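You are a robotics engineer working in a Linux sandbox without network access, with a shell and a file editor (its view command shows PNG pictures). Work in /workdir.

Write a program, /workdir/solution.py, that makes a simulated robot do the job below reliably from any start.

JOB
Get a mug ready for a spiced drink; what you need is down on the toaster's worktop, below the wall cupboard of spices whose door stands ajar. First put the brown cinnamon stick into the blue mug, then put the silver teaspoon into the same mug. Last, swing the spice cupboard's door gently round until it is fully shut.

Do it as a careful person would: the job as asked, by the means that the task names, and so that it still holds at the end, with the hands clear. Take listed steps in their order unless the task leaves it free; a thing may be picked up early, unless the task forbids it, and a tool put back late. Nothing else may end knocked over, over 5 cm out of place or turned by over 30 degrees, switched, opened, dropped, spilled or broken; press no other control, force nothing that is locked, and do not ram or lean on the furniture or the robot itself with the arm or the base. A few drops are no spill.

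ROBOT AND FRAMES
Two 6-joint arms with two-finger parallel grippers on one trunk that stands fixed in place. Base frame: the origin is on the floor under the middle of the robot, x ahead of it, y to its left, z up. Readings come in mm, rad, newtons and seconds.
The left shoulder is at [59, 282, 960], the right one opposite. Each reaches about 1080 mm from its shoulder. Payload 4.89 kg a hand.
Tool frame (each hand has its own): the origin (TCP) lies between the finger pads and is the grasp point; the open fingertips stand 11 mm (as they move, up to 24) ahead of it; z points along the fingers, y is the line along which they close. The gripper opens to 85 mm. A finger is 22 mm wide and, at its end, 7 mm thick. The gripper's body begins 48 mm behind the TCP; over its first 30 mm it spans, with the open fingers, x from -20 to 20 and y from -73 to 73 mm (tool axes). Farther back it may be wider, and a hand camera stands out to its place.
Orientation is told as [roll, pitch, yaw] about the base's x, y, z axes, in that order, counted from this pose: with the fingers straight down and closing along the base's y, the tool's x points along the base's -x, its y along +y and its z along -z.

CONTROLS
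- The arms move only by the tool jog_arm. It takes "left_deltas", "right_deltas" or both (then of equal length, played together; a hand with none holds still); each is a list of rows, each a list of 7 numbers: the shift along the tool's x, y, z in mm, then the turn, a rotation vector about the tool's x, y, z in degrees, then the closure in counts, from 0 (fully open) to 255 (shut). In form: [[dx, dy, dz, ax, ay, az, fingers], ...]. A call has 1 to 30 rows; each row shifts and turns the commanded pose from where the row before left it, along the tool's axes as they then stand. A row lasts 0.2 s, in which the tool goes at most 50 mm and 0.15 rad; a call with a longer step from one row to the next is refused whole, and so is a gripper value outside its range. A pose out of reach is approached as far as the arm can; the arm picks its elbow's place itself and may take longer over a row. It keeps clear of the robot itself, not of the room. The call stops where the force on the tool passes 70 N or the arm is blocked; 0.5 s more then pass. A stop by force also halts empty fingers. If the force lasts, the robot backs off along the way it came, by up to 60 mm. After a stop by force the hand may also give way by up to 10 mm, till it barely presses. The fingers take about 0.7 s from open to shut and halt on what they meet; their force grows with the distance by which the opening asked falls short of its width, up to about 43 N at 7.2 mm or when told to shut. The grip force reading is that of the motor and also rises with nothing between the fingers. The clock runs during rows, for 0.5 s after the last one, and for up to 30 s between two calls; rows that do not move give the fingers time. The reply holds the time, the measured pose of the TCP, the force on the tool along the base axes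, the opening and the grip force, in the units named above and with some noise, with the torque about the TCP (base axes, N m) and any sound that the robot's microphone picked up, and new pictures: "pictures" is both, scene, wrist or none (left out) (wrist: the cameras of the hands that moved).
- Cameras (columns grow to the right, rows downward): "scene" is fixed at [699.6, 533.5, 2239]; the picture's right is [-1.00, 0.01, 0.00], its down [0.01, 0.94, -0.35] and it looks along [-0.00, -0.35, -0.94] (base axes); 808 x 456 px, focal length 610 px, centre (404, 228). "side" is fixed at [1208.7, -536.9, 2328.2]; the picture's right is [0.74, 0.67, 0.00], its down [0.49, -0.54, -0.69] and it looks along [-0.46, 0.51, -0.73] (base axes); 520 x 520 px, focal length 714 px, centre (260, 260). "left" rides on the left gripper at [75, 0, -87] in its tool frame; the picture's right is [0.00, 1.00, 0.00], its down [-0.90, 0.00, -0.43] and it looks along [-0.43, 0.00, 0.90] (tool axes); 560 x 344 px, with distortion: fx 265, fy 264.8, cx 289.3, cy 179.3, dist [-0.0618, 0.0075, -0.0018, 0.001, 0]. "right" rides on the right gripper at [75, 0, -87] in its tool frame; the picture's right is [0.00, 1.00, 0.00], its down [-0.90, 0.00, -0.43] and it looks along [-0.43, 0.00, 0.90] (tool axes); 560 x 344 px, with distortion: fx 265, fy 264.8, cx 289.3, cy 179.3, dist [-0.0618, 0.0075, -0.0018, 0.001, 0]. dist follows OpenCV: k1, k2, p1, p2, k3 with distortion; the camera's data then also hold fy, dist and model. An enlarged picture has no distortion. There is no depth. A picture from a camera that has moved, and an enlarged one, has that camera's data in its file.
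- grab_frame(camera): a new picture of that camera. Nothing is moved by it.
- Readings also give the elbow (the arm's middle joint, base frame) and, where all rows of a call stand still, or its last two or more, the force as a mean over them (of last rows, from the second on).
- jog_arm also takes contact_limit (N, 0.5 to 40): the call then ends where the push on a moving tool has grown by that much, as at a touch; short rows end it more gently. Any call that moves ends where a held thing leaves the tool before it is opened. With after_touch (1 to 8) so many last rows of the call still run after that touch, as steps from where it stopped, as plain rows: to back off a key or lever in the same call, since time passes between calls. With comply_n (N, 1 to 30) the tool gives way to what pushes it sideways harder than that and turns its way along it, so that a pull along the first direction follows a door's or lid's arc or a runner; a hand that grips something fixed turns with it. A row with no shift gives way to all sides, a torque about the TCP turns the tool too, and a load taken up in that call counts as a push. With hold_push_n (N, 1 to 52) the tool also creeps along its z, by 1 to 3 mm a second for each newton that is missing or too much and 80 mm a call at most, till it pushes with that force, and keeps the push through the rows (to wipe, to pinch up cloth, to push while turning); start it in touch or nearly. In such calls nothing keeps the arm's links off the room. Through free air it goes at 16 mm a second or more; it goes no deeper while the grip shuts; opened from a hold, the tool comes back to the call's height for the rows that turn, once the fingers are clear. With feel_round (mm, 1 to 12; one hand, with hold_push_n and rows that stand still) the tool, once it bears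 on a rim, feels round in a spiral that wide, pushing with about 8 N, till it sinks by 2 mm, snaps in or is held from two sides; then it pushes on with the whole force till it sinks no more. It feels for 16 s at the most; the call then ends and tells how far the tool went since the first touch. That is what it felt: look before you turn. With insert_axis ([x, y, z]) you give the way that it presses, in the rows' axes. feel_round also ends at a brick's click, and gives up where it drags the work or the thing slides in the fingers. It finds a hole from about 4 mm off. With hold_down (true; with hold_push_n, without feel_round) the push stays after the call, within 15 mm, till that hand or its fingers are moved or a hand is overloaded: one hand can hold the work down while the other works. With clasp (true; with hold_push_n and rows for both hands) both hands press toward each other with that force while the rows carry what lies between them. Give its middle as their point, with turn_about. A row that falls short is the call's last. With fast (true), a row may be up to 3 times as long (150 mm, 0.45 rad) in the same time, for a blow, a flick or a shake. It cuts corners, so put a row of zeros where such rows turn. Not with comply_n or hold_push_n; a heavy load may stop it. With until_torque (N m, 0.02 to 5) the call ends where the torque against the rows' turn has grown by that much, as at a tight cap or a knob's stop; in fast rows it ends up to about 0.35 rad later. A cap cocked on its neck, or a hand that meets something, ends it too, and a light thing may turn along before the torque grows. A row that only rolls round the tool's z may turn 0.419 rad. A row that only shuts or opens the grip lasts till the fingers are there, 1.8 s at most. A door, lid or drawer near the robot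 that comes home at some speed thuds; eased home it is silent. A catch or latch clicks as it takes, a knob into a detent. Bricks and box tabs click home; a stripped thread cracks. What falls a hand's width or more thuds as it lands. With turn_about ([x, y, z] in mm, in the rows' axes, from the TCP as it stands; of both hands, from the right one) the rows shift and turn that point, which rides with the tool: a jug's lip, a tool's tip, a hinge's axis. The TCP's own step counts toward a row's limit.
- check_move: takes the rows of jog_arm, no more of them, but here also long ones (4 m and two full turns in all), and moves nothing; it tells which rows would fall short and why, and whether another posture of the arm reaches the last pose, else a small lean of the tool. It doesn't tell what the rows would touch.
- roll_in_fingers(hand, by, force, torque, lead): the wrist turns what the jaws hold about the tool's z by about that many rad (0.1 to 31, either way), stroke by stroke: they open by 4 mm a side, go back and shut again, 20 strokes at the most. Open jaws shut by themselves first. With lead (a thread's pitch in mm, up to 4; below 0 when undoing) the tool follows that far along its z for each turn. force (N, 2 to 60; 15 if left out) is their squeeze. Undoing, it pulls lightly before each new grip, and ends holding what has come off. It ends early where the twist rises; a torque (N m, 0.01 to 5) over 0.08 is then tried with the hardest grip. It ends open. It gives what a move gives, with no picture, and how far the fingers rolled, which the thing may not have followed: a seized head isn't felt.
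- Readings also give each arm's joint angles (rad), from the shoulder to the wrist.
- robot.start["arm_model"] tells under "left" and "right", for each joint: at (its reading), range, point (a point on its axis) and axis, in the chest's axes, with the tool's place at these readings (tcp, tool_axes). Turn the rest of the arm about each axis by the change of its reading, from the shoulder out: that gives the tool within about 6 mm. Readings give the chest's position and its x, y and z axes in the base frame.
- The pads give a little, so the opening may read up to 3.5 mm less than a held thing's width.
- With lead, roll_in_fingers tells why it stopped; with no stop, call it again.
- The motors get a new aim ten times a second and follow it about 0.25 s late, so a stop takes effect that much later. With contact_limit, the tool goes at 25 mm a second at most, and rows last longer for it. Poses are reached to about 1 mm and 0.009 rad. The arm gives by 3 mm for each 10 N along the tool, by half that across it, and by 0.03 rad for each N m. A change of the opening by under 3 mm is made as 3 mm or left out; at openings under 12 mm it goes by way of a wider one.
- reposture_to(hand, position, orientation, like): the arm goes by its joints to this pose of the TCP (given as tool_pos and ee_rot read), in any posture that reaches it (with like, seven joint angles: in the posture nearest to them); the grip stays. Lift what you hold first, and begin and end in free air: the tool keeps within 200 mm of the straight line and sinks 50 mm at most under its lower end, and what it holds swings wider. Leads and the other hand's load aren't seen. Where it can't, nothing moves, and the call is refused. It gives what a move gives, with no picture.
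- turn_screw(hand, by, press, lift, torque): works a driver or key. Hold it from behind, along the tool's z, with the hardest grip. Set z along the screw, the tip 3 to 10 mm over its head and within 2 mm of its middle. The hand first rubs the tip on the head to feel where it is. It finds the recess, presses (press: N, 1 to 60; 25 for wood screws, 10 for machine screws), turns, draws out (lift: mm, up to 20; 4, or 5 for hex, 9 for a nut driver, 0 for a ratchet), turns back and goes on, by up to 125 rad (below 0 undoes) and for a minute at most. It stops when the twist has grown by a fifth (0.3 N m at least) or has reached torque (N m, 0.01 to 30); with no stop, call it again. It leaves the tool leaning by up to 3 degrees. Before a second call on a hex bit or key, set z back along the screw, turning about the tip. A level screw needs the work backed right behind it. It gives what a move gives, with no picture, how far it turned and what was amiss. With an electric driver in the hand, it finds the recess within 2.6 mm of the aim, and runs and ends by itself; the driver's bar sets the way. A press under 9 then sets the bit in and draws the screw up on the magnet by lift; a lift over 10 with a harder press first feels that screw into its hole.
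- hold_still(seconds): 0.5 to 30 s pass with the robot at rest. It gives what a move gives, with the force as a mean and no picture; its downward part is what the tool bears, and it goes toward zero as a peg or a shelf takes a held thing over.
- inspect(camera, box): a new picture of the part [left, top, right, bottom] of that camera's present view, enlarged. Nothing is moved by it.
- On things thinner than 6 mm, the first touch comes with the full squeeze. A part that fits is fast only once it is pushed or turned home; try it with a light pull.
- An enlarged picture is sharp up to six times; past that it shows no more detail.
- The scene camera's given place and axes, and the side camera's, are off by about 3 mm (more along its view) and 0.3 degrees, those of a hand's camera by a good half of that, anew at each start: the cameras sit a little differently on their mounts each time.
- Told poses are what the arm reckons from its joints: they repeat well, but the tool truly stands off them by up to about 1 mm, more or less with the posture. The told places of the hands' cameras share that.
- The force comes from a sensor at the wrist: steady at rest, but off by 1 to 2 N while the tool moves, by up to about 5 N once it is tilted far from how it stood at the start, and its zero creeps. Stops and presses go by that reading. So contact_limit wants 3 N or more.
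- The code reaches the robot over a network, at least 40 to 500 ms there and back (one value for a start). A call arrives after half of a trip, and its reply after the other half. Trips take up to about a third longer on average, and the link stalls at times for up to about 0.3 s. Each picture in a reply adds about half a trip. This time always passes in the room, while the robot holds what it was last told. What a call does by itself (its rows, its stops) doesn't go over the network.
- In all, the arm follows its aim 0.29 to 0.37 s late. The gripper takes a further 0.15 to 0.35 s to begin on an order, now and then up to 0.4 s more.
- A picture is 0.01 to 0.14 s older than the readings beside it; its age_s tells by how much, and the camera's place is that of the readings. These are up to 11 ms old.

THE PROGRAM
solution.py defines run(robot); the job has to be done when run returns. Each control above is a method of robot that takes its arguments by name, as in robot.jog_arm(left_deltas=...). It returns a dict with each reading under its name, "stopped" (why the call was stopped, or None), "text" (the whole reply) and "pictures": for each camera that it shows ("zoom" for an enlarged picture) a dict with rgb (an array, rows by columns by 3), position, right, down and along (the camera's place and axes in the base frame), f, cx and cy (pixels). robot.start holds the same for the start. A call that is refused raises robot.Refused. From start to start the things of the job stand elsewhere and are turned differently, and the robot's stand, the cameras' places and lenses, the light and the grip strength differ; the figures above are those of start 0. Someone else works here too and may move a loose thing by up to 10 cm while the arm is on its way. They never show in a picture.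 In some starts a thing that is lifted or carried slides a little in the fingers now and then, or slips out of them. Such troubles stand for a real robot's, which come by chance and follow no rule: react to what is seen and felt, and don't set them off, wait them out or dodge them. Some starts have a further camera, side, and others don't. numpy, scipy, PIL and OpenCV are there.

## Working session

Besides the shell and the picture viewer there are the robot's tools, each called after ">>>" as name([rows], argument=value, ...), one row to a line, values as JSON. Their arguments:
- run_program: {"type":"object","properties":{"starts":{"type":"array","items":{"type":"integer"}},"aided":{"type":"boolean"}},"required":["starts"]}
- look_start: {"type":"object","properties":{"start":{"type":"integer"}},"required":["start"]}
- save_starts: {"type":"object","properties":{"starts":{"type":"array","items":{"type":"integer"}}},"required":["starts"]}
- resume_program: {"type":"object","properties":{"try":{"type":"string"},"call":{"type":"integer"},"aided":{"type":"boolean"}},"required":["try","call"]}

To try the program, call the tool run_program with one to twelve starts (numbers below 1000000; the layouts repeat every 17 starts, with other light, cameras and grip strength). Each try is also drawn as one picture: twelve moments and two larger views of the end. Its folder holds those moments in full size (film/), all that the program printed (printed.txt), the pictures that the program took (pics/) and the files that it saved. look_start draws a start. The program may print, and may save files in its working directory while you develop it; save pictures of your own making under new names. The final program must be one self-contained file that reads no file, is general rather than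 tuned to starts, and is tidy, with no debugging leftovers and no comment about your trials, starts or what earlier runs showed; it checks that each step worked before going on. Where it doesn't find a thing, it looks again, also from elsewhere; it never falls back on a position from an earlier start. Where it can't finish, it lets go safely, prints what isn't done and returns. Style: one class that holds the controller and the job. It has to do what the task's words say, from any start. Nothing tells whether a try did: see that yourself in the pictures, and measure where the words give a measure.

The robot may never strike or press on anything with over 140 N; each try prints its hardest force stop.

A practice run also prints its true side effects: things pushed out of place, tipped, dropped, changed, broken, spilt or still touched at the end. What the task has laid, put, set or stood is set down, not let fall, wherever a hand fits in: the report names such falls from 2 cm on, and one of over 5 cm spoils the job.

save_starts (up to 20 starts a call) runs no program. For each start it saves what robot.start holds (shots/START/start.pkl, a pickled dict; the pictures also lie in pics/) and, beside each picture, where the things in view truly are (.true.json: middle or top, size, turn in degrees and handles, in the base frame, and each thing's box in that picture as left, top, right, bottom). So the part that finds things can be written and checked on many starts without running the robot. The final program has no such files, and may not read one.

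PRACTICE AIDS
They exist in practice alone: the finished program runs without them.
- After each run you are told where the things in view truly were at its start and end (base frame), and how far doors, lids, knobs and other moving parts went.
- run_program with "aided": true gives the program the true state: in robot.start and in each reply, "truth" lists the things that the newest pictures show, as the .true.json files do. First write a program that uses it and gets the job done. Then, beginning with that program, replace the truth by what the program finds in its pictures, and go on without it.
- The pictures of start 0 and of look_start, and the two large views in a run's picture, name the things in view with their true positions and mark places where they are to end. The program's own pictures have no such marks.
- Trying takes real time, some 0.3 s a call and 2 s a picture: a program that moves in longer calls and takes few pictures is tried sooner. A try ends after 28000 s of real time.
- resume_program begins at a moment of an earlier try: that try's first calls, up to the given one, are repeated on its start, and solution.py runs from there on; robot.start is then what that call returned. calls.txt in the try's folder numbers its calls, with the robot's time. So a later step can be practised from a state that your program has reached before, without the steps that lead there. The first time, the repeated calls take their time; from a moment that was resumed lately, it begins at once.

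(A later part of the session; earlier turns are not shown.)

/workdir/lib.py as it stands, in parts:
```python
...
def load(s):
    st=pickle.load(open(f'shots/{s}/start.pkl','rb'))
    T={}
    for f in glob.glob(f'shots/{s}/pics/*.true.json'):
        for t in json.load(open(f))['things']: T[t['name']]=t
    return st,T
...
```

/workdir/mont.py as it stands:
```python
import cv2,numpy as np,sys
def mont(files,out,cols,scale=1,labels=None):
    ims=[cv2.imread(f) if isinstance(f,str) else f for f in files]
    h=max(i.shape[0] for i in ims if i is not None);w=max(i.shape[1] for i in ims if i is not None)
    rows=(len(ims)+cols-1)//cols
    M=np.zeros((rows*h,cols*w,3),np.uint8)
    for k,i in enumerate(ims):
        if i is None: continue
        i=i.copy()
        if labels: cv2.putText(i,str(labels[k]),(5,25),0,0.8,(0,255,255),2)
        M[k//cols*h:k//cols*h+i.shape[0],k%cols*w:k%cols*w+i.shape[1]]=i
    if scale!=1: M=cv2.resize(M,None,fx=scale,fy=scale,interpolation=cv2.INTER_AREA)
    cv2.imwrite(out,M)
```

View /workdir/v/r.png

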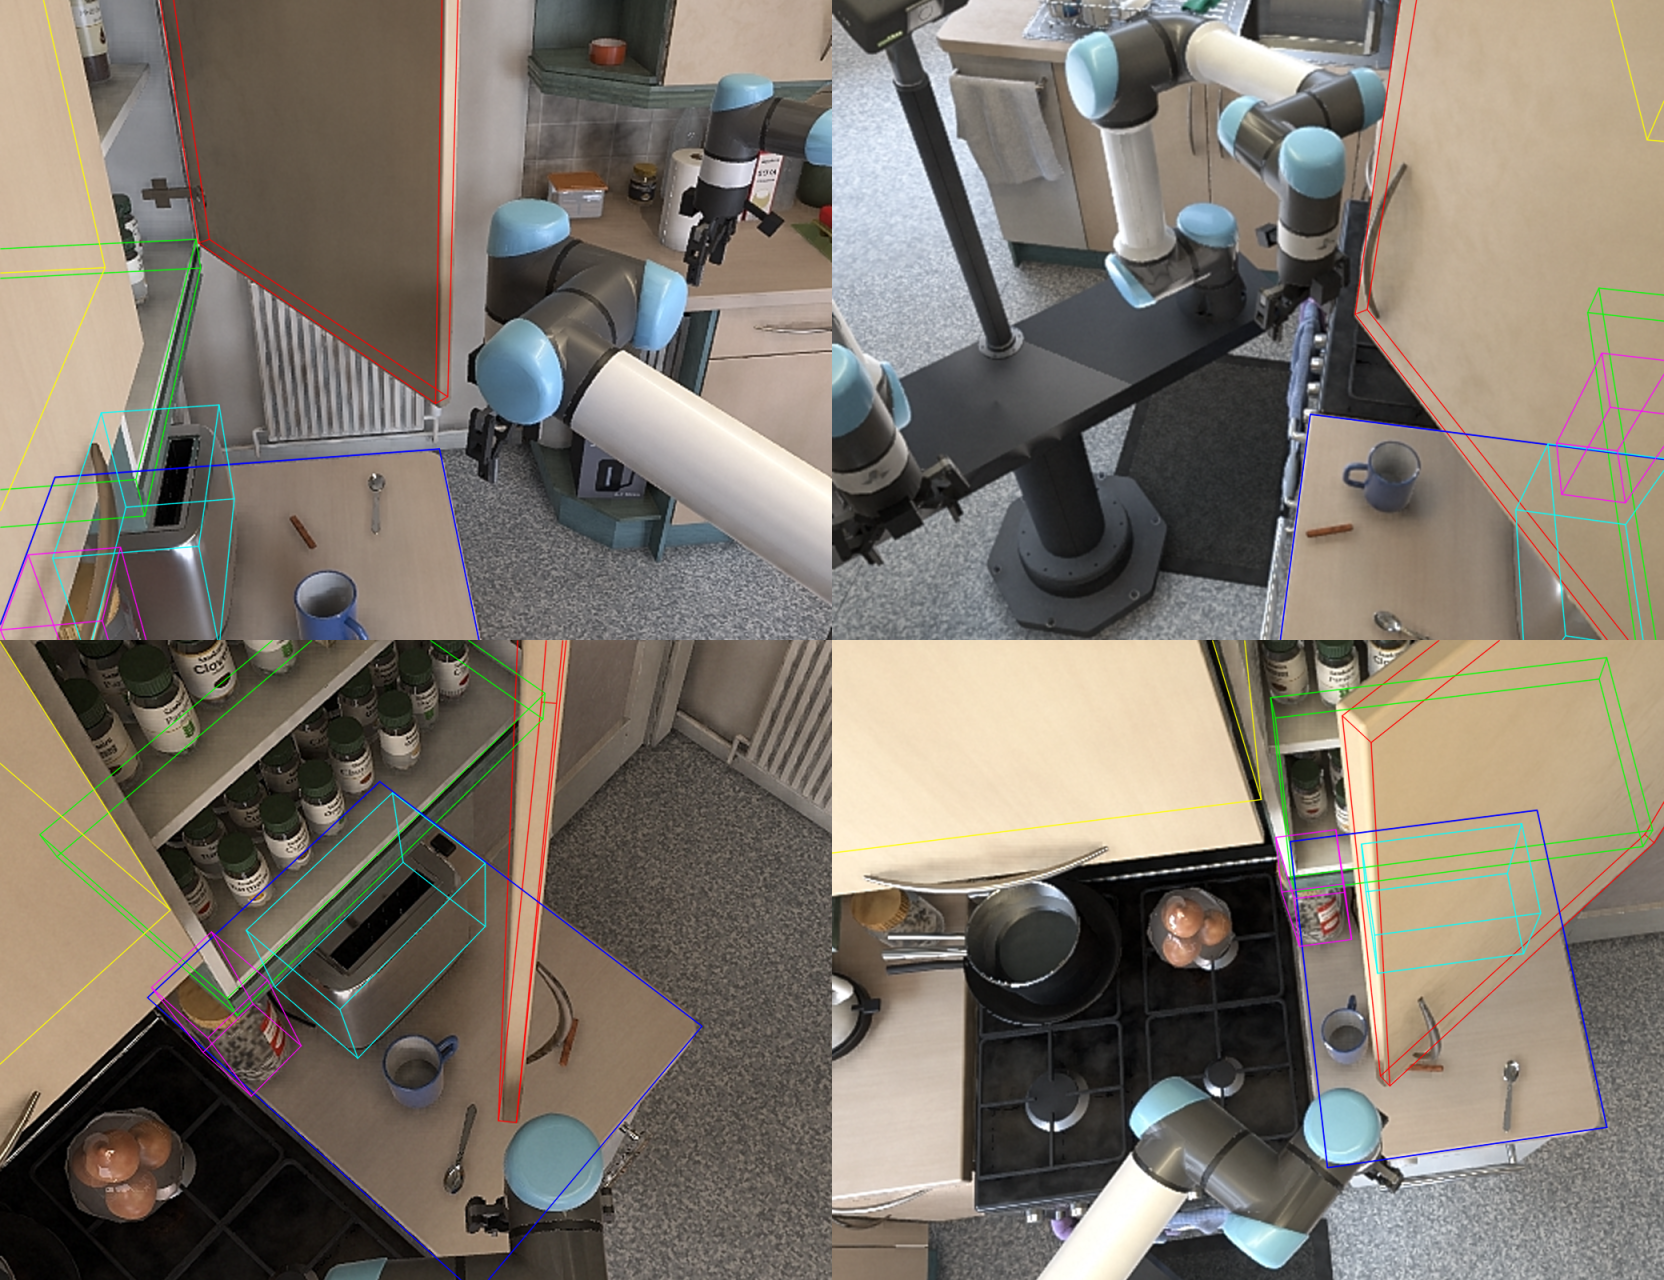

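```bash
cd /workdir; cat > solution.py <<'E'
import numpy as np, pickle, time
def proj(p,P):
    d=np.asarray(P,float)-p['position']
    return np.array([p['cx']+p['f']*(d@p['right'])/(d@p['along']),p['cy']+p['f']*(d@p['down'])/(d@p['along'])])
def run(robot):
    log=[]
    def zoom(cam,P,h):
        c=proj(robot.start['pictures'][cam],P)
        r=robot.inspect(camera=cam,box=[int(c[0]-h),int(c[1]-h),int(c[0]+h),int(c[1]+h)])
        log.append(r); print(r['text']); print({k:(v if k!='rgb' else v.shape) for k,v in r['pictures']['zoom'].items()})
    L=np.array(robot.start['left_tool_pos']);R=np.array(robot.start['right_tool_pos'])
    zoom('side',L+[0,0,90],70); zoom('side',R+[0,0,90],70)
    for c in (100,170,200,225,255):
        r=robot.jog_arm(left_deltas=[[0,0,0,0,0,0,c]],right_deltas=[[0,0,0,0,0,0,c]],pictures='wrist');log.append(r)
        print(c,r['left_gripper_width'],r['left_gripper_force'],r['time'])
    print(r['text']); print(list(r))
    zoom('side',L+[0,0,90],70); zoom('side',R+[0,0,90],70)
    for box in ([0,0,560,344],[140,86,420,258],[200,100,380,280],[250,150,330,200]):
        r=robot.inspect(camera='left',box=box);log.append(r)
        print(box,r.get('time'),{k:(v if k!='rgb' else v.shape) for k,v in r['pictures']['zoom'].items()})
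    r=robot.grab_frame(camera='left');print(r['text'],list(r));log.append(r)
    r=robot.check_move(left_deltas=[[0,0,0,0,0,172,255]]);print(r)
    r=robot.check_move(left_deltas=[[0,0,0,0,0,179,255]]);print(r)
    pickle.dump(log,open('log.pkl','wb'))
E
```

```text
(no output)
```

>>> run_program(starts=[1], aided=true)

```text
start 1: the program crashed; ended at 0 s after 2 calls; force stops 0; side effects: none; picture: runs/002_start1/film.png
truly, at the start (base frame, mm): cinnamon stick middle [832.0, 102.0, 914.0], turned 38.0 degrees; tea mug top [728.0, 317.0, 916.0], turned 30.0 degrees; teaspoon middle [916.0, 168.0, 913.0], turned 102.0 degrees; spice cupboard door middle [891.0, 225.0, 1673.0], turned to 35.0 degrees (shut 0.0, open 100.0); blue mug middle [744.0, 327.0, 956.0], turned 30.0 degrees; cooker front right burner knob middle [471.0, 353.0, 818.0], turned to 0.0 degrees (shut 0.0, open 170.0); cooker back right burner knob middle [427.0, 397.0, 818.0], turned to -0.0 degrees (shut 0.0, open 170.0)
truly, at the end (base frame, mm): cinnamon stick middle [832.0, 102.0, 914.0], turned 38.0 degrees; tea mug top [728.0, 317.0, 916.0], turned 30.0 degrees; teaspoon middle [916.0, 168.0, 913.0], turned 102.0 degrees; spice cupboard door middle [891.0, 225.0, 1673.0], turned to 35.0 degrees (shut 0.0, open 100.0); blue mug middle [744.0, 327.0, 956.0], turned 30.0 degrees; cooker front right burner knob middle [471.0, 353.0, 818.0], turned to 0.0 degrees (shut 0.0, open 170.0); cooker back right burner knob middle [427.0, 397.0, 818.0], turned to -0.0 degrees (shut 0.0, open 170.0)
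truly, parts that move: spice cupboard door turns from 0 (shut) to 100 (open) degrees: 35 at the start, 35 to 35 on the way, 35 at the end; cooker front right burner knob turns from 0 (shut) to 170 (open) degrees: 0 at the start, 0 to 0 on the way, 0 at the end; cooker back right burner knob turns from 0 (shut) to 170 (open) degrees: -0 at the start, -0 to -0 on the way, -0 at the end
3.71 times; it has an f, cx and cy of its own
{'position': array([ 221. ,  910. , 1819.1]), 'right': array([-0.8181, -0.575 ,  0.    ]), 'down': array([-0.2846,  0.4049, -0.8689]), 'along': array([ 0.4996, -0.7109, -0.4949]), 'f': 1994.1, 'cx': -29.7, 'cy': 33.4, 'age_s': 0.024, 'rgb': (520, 520, 3)}
Traceback (most recent call last):
  File "solution.py", line 12, in run
    zoom('side',L+[0,0,90],70); zoom('side',R+[0,0,90],70)
                                ~~~~^^^^^^^^^^^^^^^^^^^^^^
  File "solution.py", line 9, in zoom
    r=robot.inspect(camera=cam,box=[int(c[0]-h),int(c[1]-h),int(c[0]+h),int(c[1]+h)])
Refused: 523 is not a number from 0 to 520
```

```bash
cd /workdir; sed -i "s/^        r=robot.inspect(camera=cam/        c=np.clip(c,h,520-h)\n        r=robot.inspect(camera=cam/" solution.py; ls runs/002_start1 runs/002_start1/*
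```

```text
runs/002_start1/calls.txt
runs/002_start1/film.png
runs/002_start1/printed.txt
runs/002_start1/solution.py

runs/002_start1:
calls.txt
film
film.png
pics
printed.txt
solution.py

runs/002_start1/film:
00_0s.png
01_0s.png
02_0s.png
03_0s.png
04_0s.png
05_0s.png
06_0s.png
07_0s.png
08_0s.png
09_0s.png
10_0s.png
11_0s.png

runs/002_start1/pics:
000_left.json
000_left.png
000_right.json
000_right.png
000_scene.json
000_scene.png
000_side.json
000_side.png
001_zoom.json
001_zoom.png
```

>>> run_program(starts=[7], aided=true)

```text
start 7: the program ran to its end; ended at 15 s after 16 calls; force stops 0; side effects: none; picture: runs/003_start7/film.png
truly, at the start (base frame, mm): cinnamon stick middle [844.0, 320.0, 914.0], turned -19.0 degrees; tea mug top [680.0, 433.0, 916.0], turned 176.0 degrees; teaspoon middle [796.0, 204.0, 913.0], turned 130.0 degrees; spice cupboard door middle [820.0, 295.0, 1673.0], turned to 35.0 degrees (shut 0.0, open 100.0); blue mug middle [661.0, 435.0, 956.0], turned 176.0 degrees; cooker front right burner knob middle [400.0, 424.0, 818.0], turned to 0.0 degrees (shut 0.0, open 170.0)
truly, at the end (base frame, mm): cinnamon stick middle [844.0, 320.0, 914.0], turned -19.0 degrees; tea mug top [680.0, 433.0, 916.0], turned 176.0 degrees; teaspoon middle [796.0, 204.0, 913.0], turned 130.0 degrees; spice cupboard door middle [820.0, 295.0, 1673.0], turned to 35.0 degrees (shut 0.0, open 100.0); blue mug middle [661.0, 435.0, 956.0], turned 176.0 degrees; cooker front right burner knob middle [400.0, 424.0, 818.0], turned to 0.0 degrees (shut 0.0, open 170.0)
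truly, parts that move: spice cupboard door turns from 0 (shut) to 100 (open) degrees: 35 at the start, 35 to 35 on the way, 35 at the end; cooker front right burner knob turns from 0 (shut) to 170 (open) degrees: 0 at the start, 0 to 0 on the way, 0 at the end
ery row is in reach': '', 'truth': [{'name': 'cinnamon stick', 'centre': [844.0, 320.0, 914.0], 'size': [75.0, 11.0, 9.0], 'yaw': -19.0, 'tilt': 0, 'foot_top_z': [910.0, 919.0]}, {'name': 'tea mug', 'top': [680.0, 433.0, 916.0], 'size': [51.0, 51.0], 'yaw': 176.0}, {'name': 'teaspoon', 'centre': [796.0, 204.0, 913.0], 'size': [135.0, 26.0, 6.0], 'yaw': 130.0, 'tilt': 1, 'foot_top_z': [909.0, 917.0], 'handles': [[783.0, 219.0, 914.0]]}, {'name': 'spice cupboard door', 'centre': [820.0, 295.0, 1673.0], 'handles': [[607.0, 294.0, 1467.0]], 'moves': 'turns', 'axis': [0.0, 0.0, 1.0], 'pivot': [1076.0, 241.0, 0.0], 'now': 35.0, 'shut_open': [0.0, 100.0]}, {'name': 'blue mug', 'centre': [661.0, 435.0, 956.0], 'size': [117.0, 78.0, 92.0], 'yaw': 176.0, 'tilt': 0, 'foot_top_z': [910.0, 1002.0], 'handles': [[610.0, 438.0, 962.0]]}, {'name': 'cooker front right burner knob', 'centre': [400.0, 424.0, 818.0], 'handles': [[399.0, 423.0, 818.0]], 'moves': 'turns', 'axis': [0.71, 0.71, 0.0], 'pivot': [408.0, 432.0, 818.0], 'now': 0.0, 'shut_open': [0.0, 170.0]}], 'pictures': {}}
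{'stopped': None, 'text': 'left hand would fall short: row 1 (row 1: joint 6 at its end (1 is at the shoulder); short by 1.0 mm and 0.052 rad; another posture of the arm reaches the last pose)', 'left hand would fall short': 'row 1 (row 1: joint 6 at its end (1 is at the shoulder); short by 1.0 mm and 0.052 rad; another posture of the arm reaches the last pose)', 'truth': [{'name': 'cinnamon stick', 'centre': [844.0, 320.0, 914.0], 'size': [75.0, 11.0, 9.0], 'yaw': -19.0, 'tilt': 0, 'foot_top_z': [910.0, 919.0]}, {'name': 'tea mug', 'top': [680.0, 433.0, 916.0], 'size': [51.0, 51.0], 'yaw': 176.0}, {'name': 'teaspoon', 'centre': [796.0, 204.0, 913.0], 'size': [135.0, 26.0, 6.0], 'yaw': 130.0, 'tilt': 1, 'foot_top_z': [909.0, 917.0], 'handles': [[783.0, 219.0, 914.0]]}, {'name': 'spice cupboard door', 'centre': [820.0, 295.0, 1673.0], 'handles': [[607.0, 294.0, 1467.0]], 'moves': 'turns', 'axis': [0.0, 0.0, 1.0], 'pivot': [1076.0, 241.0, 0.0], 'now': 35.0, 'shut_open': [0.0, 100.0]}, {'name': 'blue mug', 'centre': [661.0, 435.0, 956.0], 'size': [117.0, 78.0, 92.0], 'yaw': 176.0, 'tilt': 0, 'foot_top_z': [910.0, 1002.0], 'handles': [[610.0, 438.0, 962.0]]}, {'name': 'cooker front right burner knob', 'centre': [400.0, 424.0, 818.0], 'handles': [[399.0, 423.0, 818.0]], 'moves': 'turns', 'axis': [0.71, 0.71, 0.0], 'pivot': [408.0, 432.0, 818.0], 'now': 0.0, 'shut_open': [0.0, 170.0]}], 'pictures': {}}
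```

```bash
cd /workdir; cut -c1-420 runs/003_start7/printed.txt | head -70; ls runs/003_start7/pics runs/003_start7; cat runs/003_start7/calls.txt | cut -c1-150
python3 -c "
from lib import *
import glob
f=sorted(glob.glob('runs/003_start7/pics/*zoom.png'))
g=sorted(glob.glob('runs/003_start7/pics/*left.png'))
mont(f[:5]+[g[3],g[4],g[5],f[6]],'v/r.png',3,1)
"
```

```text
3.71 times; it has an f, cx and cy of its own
{'position': array([ 143.3,  916. , 1853.6]), 'right': array([-0.7815, -0.6239,  0.    ]), 'down': array([-0.3382,  0.4236, -0.8403]), 'along': array([ 0.5243, -0.6567, -0.5421]), 'f': 1924.8, 'cx': 33.4, 'cy': 144.9, 'age_s': 0.075, 'rgb': (520, 520, 3)}
3.71 times; it has an f, cx and cy of its own
{'position': array([ 143.3,  916. , 1853.6]), 'right': array([-0.7815, -0.6239,  0.    ]), 'down': array([-0.3382,  0.4236, -0.8403]), 'along': array([ 0.5243, -0.6567, -0.5421]), 'f': 1924.8, 'cx': -434.6, 'cy': 538.6, 'age_s': 0.068, 'rgb': (520, 520, 3)}
100 52.4 0.1 2.6
170 28.4 0.0 4.6
200 18.4 0.1 6.9
225 10.4 0.0 8.7
255 0.0 20.7 10.6
time: 10.6
left_tool_pos: [512.7, 281.2, 1229.9]
left_ee_rot: [0.0, -0.002, -0.002]
left_contact_force: [-0.2, 0.1, -0.2]
left_mean force: [0.02, 0.02, -0.03]
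left_moment: [-0.01, -0.03, 0.0]
left_gripper_width: 0.0
left_gripper_force: 20.7
left_joint angles: [0.01, -0.066, 0.0, 1.412, 1.346, 1.571, 0.009]
left_elbow: [32.1, 413.1, 1384.0]
right_tool_pos: [512.6, -282.0, 1229.6]
right_ee_rot: [0.0, 0.0, 0.0]
right_contact_force: [0.0, 0.1, 0.0]
right_mean force: [-0.01, 0.05, 0.09]
right_moment: [-0.02, 0.0, 0.0]
right_gripper_width: 0.0
right_gripper_force: 22.0
right_joint angles: [0.009, -0.066, 0.0, 1.412, 1.346, 1.571, 0.009]
right_elbow: [32.1, -413.0, 1384.0]
left joints allow a turn about the tool's z of: [2.967, -2.967]
right joints allow a turn about the tool's z of: [2.967, -2.967]
chest position: [0.1, -0.1, 960.2]
chest axes: [[1.0, 0.0, 0.0], [0.0, 1.0, 0.0], [0.0, 0.0, 1.0]]
['stopped', 'text', 'time', 'left_tool_pos', 'left_ee_rot', 'left_contact_force', 'left_mean force', 'left_moment', 'left_gripper_width', 'left_gripper_force', 'left_joint angles', 'left_elbow', 'right_tool_pos', 'right_ee_rot', 'right_contact_force', 'right_mean force', 'right_moment', 'right_gripper_width', 'right_gripper_force', 'right_joint angles', 'right_elbow', "left joints allow a turn about the tool's z of",
3.71 times; it has an f, cx and cy of its own
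{'position': array([ 143.3,  916. , 1853.6]), 'right': array([-0.7815, -0.6239,  0.    ]), 'down': array([-0.3382,  0.4236, -0.8403]), 'along': array([ 0.5243, -0.6567, -0.5421]), 'f': 1924.8, 'cx': 33.4, 'cy': 144.9, 'age_s': 0.063, 'rgb': (520, 520, 3)}
3.71 times; it has an f, cx and cy of its own
{'position': array([ 143.3,  916. , 1853.6]), 'right': array([-0.7815, -0.6239,  0.    ]), 'down': array([-0.3382,  0.4236, -0.8403]), 'along': array([ 0.5243, -0.6567, -0.5421]), 'f': 1924.8, 'cx': -434.6, 'cy': 538.6, 'age_s': 0.093, 'rgb': (520, 520, 3)}
[0, 0, 560, 344] None {'position': array([ 437. ,  281.9, 1316.7]), 'right': array([0.0018, 1.    , 0.0024]), 'down': array([ 0.9024, -0.0027,  0.4309]), 'along': array([ 0.4309,  0.0013, -0.9024]), 'f': 239.4, 'cx': 291.1, 'cy': 177.8, 'age_s': 0.032, 'rgb': (344, 560, 3)}
[140, 86, 420, 258] None {'position': array([ 437. ,  281.9, 1316.7]), 'right': array([0.0018, 1.    , 0.0024]), 'down': array([ 0.9024, -0.0027,  0.4309]), 'along': array([ 0.4309,  0.0013, -0.9024]), 'f': 514.6, 'cx': 299.6, 'cy': 185.9, 'age_s': 0.038, 'rgb': (344, 560, 3)}
[200, 100, 380, 280] None {'position': array([ 437. ,  281.9, 1316.7]), 'right': array([0.0018, 1.    , 0.0024]), 'down': array([ 0.9023, -0.0026,  0.4309]), 'along': array([ 0.4309,  0.0014, -0.9024]), 'f': 497.8, 'cx': 278.8, 'cy': 150.6, 'age_s': 0.042, 'rgb': (344, 560, 3)}
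[250, 150, 330, 200] None {'position': array([ 437. ,  281.9, 1316.7]), 'right': array([0.0018, 1.    , 0.0024]), 'down': array([ 0.9024, -0.0027,  0.4309]), 'along': array([ 0.4309,  0.0014, -0.9024]), 'f': 1815.0, 'cx': 275.2, 'cy': 201.2, 'age_s': 0.025, 'rgb': (344, 560, 3)}
taken ['stopped', 'text', 'taken', 'truth', 'pictures']
{'stopped': None, 'text': 'every row is in reach', 'every row is in reach': '', 'truth': [{'name': 'cinnamon stick', 'centre': [844.0, 320.0, 914.0], 'size': [75.0, 11.0, 9.0], 'yaw': -19.0, 'tilt': 0, 'foot_top_z': [910.0, 919.0]}, {'name': 'tea mug', 'top': [680.0, 433.0, 916.0], 'size': [51.0, 51.0], 'yaw': 176.0}, {'name': 'teaspoon', 'centre': [796.0, 204.0, 913.0], 'size': [135.0, 26.0, 6.0], 'yaw': 130.0, 'til
{'stopped': None, 'text': 'left hand would fall short: row 1 (row 1: joint 6 at its end (1 is at the shoulder); short by 1.0 mm and 0.052 rad; another posture of the arm reaches the last pose)', 'left hand would fall short': 'row 1 (row 1: joint 6 at its end (1 is at the shoulder); short by 1.0 mm and 0.052 rad; another posture of the arm reaches the last pose)', 'truth': [{'name': 'cinnamon stick', 'centre': [844.0,
runs/003_start7:
calls.txt
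film
film.png
log.pkl
pics
printed.txt
solution.py

runs/003_start7/pics:
000_left.json
000_left.png
000_right.json
000_right.png
000_scene.json
000_scene.png
000_side.json
000_side.png
001_zoom.json
001_zoom.png
002_zoom.json
002_zoom.png
003_left.json
003_left.png
003_right.json
003_right.png
004_left.json
004_left.png
004_right.json
004_right.png
005_left.json
005_left.png
005_right.json
005_right.png
007_left.json
007_left.png
007_right.json
007_right.png
008_left.json
008_left.png
008_right.json
008_right.png
009_zoom.json
009_zoom.png
010_zoom.json
010_zoom.png
011_zoom.json
011_zoom.png
013_zoom.json
013_zoom.png
014_zoom.json
014_zoom.png
015_zoom.json
015_zoom.png
016_left.json
016_left.png
1 0.2 s inspect
2 0.6 s inspect
3 2.6 s jog_arm
4 4.6 s jog_arm
5 6.9 s jog_arm
6 8.7 s jog_arm
7 10.6 s jog_arm
8 11.2 s inspect
9 11.6 s inspect
10 12.0 s inspect
11 12.5 s inspect
12 12.9 s inspect
13 13.4 s inspect
14 13.8 s grab_frame
15 14.3 s check_move
16 14.6 s check_move
```

View /workdir/v/r.png

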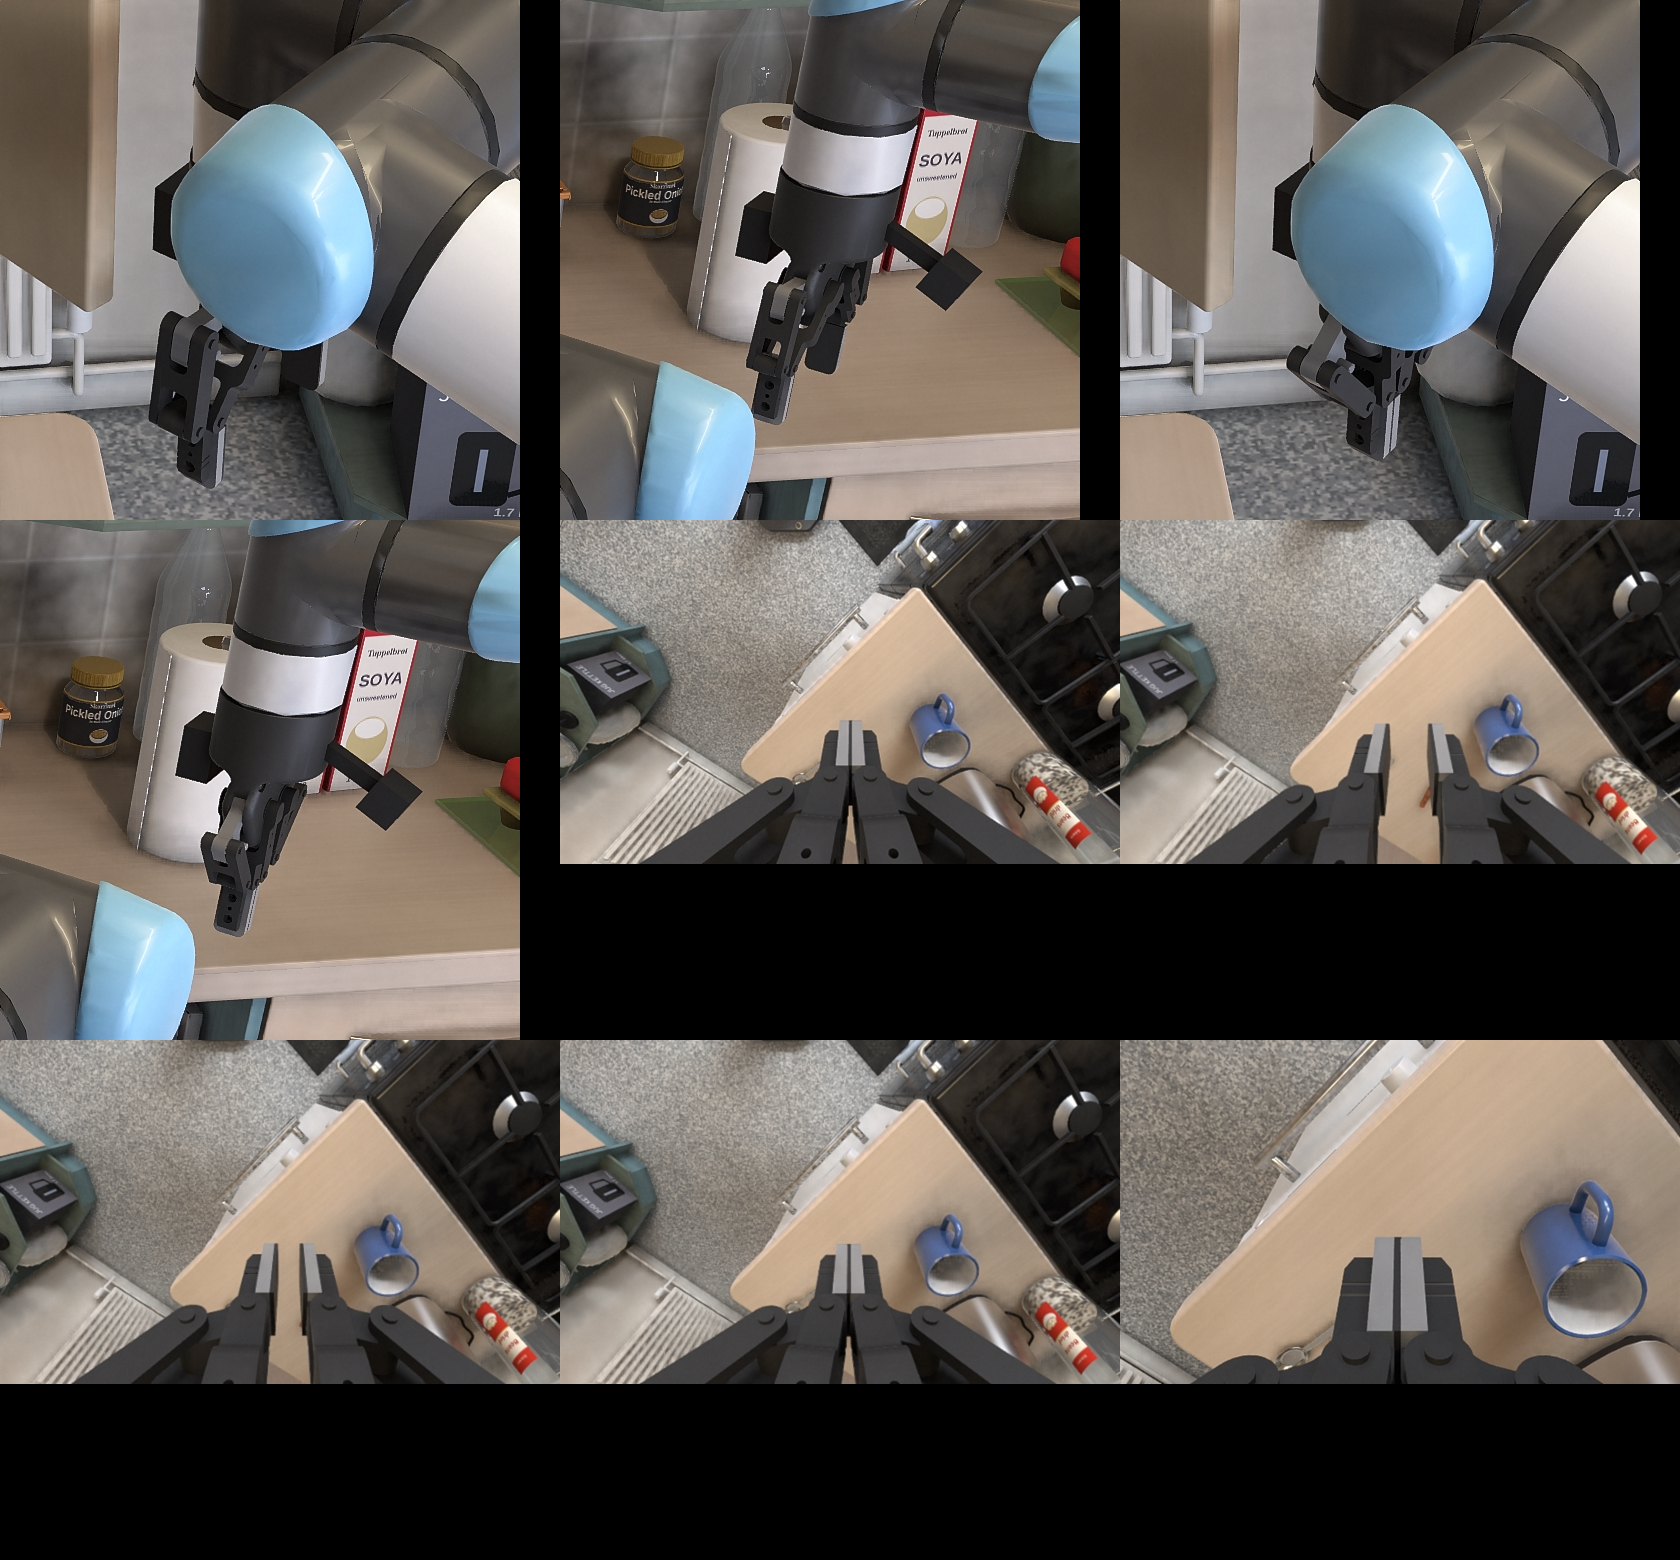

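```bash
cd /workdir; cat > kin.py <<'E'
import numpy as np
from scipy.spatial.transform import Rotation as Rot
Z=np.array([0,0,1.])
def axes(eta,al):
    f=np.array([np.cos(eta),np.sin(eta),0]);return np.stack([-np.cos(al)*f-np.sin(al)*Z,np.cross(Z,f),np.sin(al)*f-np.cos(al)*Z],1)
def meas(r,h):
    return np.array(r[h+'_tool_pos']),Rot.from_euler('xyz',r[h+'_ee_rot']).as_matrix()@np.diag([-1.,1,-1])
def rows(p,R,p1,R1,g,step=30,turn=0.12):
    rv=Rot.from_matrix(R.T@R1).as_rotvec();n=int(max(1,np.ceil(np.linalg.norm(p1-p)/step),np.ceil(np.linalg.norm(rv)/turn)))
    out=[]
    for i in range(n):
        Ri=R@Rot.from_rotvec(rv*i/n).as_matrix()
        out.append([*map(float,Ri.T@(p1-p)/n),*map(float,np.degrees(rv/n)),g])
    return out
E
cat kin.py > solution.py; cat >> solution.py <<'E'
import pickle
def run(robot):
    log=[];r=robot.start
    def go(h,p,R,g,**k):
        nonlocal r
        rr=rows(*meas(r,h),np.array(p,float),R,g)
        for i in range(0,len(rr),30):
            r=robot.jog_arm(**{h+'_deltas':rr[i:i+30]},**k)
        print(h,p,r[h+'_tool_pos'],r[h+'_ee_rot'],r[h+'_joint angles'],r['stopped'])
    def shot(box=[140,20,420,192]):
        z=robot.inspect(camera='right',box=box);log.append((r,z['pictures']['zoom']))
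    d=np.radians
    go('left',[430,200,1130],axes(0,0),225)
    go('right',[400,-150,1260],axes(d(70),d(65)),0)
    shot([100,0,520,258]);shot([220,70,440,205])
    go('left',[430,200,1130],axes(d(-90),0),225)
    shot([100,0,520,258]);shot([220,70,440,205])
    go('left',[430,200,1130],axes(d(-90),0),0)
    shot([220,70,440,205])
    go('left',[430,200,1130],axes(d(90),0),225)
    shot([220,70,440,205])
    pickle.dump(log,open('log.pkl','wb'))
E
```

```text
(no output)
```

>>> run_program(starts=[1], aided=true)

```text
start 1: the program ran to its end; ended at 17 s after 11 calls; force stops 0; side effects: none; picture: runs/004_start1/film.png
truly, at the start (base frame, mm): cinnamon stick middle [832.0, 102.0, 914.0], turned 38.0 degrees; tea mug top [728.0, 317.0, 916.0], turned 30.0 degrees; teaspoon middle [916.0, 168.0, 913.0], turned 102.0 degrees; spice cupboard door middle [891.0, 225.0, 1673.0], turned to 35.0 degrees (shut 0.0, open 100.0); blue mug middle [744.0, 327.0, 956.0], turned 30.0 degrees; cooker front right burner knob middle [471.0, 353.0, 818.0], turned to 0.0 degrees (shut 0.0, open 170.0); cooker back right burner knob middle [427.0, 397.0, 818.0], turned to -0.0 degrees (shut 0.0, open 170.0)
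truly, at the end (base frame, mm): cinnamon stick middle [832.0, 102.0, 914.0], turned 38.0 degrees; tea mug top [728.0, 317.0, 916.0], turned 30.0 degrees; teaspoon middle [916.0, 168.0, 913.0], turned 102.0 degrees; spice cupboard door middle [891.0, 225.0, 1673.0], turned to 35.0 degrees (shut 0.0, open 100.0); cooker front right burner knob middle [471.0, 353.0, 818.0], turned to 0.0 degrees (shut 0.0, open 170.0); cooker back right burner knob middle [427.0, 397.0, 818.0], turned to -0.0 degrees (shut 0.0, open 170.0); blue mug middle [744.0, 327.0, 956.0], turned 30.0 degrees; cooker back left burner knob middle [383.0, 441.0, 818.0], turned to -0.0 degrees (shut 0.0, open 170.0); dishwasher program dial middle [627.0, 211.0, 777.0], turned to 0.0 degrees (shut 0.0, open 240.0); cooker front left burner knob middle [339.0, 485.0, 818.0], turned to 0.0 degrees (shut 0.0, open 170.0)
truly, parts that move: spice cupboard door turns from 0 (shut) to 100 (open) degrees: 35 at the start, 35 to 35 on the way, 35 at the end; cooker front right burner knob turns from 0 (shut) to 170 (open) degrees: 0 at the start, 0 to 0 on the way, 0 at the end; cooker back right burner knob turns from 0 (shut) to 170 (open) degrees: -0 at the start, -0 to -0 on the way, -0 at the end; dishwasher power button slides from 0 (shut) to 2 (open) mm: -0 at the start, -0 to -0 on the way, -0 at the end; cooker back left burner knob turns from 0 (shut) to 170 (open) degrees: -0 at the start, -0 to -0 on the way, -0 at the end; dishwasher program dial turns from 0 (shut) to 240 (open) degrees: 0 at the start, 0 to 0 on the way, 0 at the end; cooker front left burner knob turns from 0 (shut) to 170 (open) degrees: 0 at the start, 0 to 0 on the way, 0 at the end
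left [430, 200, 1130] [429.8, 200.3, 1130.1] [0.002, 0.002, 0.0] [0.22, -0.195, 0.0, 1.778, 1.58, 1.573, 0.22] None
right [400, -150, 1260] [399.5, -149.8, 1260.5] [-0.002, -1.135, 1.222] [-0.279, -0.634, 0.0, 2.089, 1.609, 0.442, -1.401] None
left [430, 200, 1130] [430.3, 200.3, 1130.0] [-0.002, 0.002, -1.569] [0.22, -0.195, 0.0, 1.778, 1.581, 1.573, -1.349] None
left [430, 200, 1130] [430.3, 200.4, 1130.1] [0.002, -0.005, -1.573] [0.216, -0.199, 0.0, 1.782, 1.587, 1.566, -1.356] None
left [430, 200, 1130] [429.5, 197.8, 1130.0] [0.002, 0.0, 2.995] [0.223, -0.195, 0.0, 1.778, 1.583, 1.569, -3.065] None
```

```bash
cd /workdir; python3 -c "
from lib import *;from kin import *
log=pickle.load(open('runs/004_start1/log.pkl','rb'))
ims=[]
for k,(r,p) in enumerate(log[:4]):
    t,R=meas(r,'left')
    ax=R[:,0] if k<2 else R[:,1]
    res=0.5 if k%2 else 0.8
    A,B=np.meshgrid(np.arange(-450,450)*res,np.arange(-700,100)*res*(1 if k%2==0 else .7)/(1 if k%2==0 else .7))
    uv=proj(p,t+A[...,None]*ax+B[...,None]*R[:,2]).astype(np.float32)
    im=cv2.remap((255*(p['rgb'][...,::-1]/255.)**.7).astype(np.uint8),uv[...,0],uv[...,1],cv2.INTER_CUBIC)
    for x in range(-200,201,50):
        X=int(x/res+450);cv2.line(im,(X,0),(X,800),(0,255,0),1);cv2.putText(im,str(x),(X+2,790),0,.5,(0,255,255))
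    for y in range(-500,51,50):
        Y=int(y/res+700);cv2.line(im,(0,Y),(900,Y),(0,255,0),1);cv2.putText(im,str(y),(2,Y-2),0,.5,(0,255,255))
    ims.append(im)
mont(ims,'v/r.png',2,1)
"
```

```text
(no output)
```

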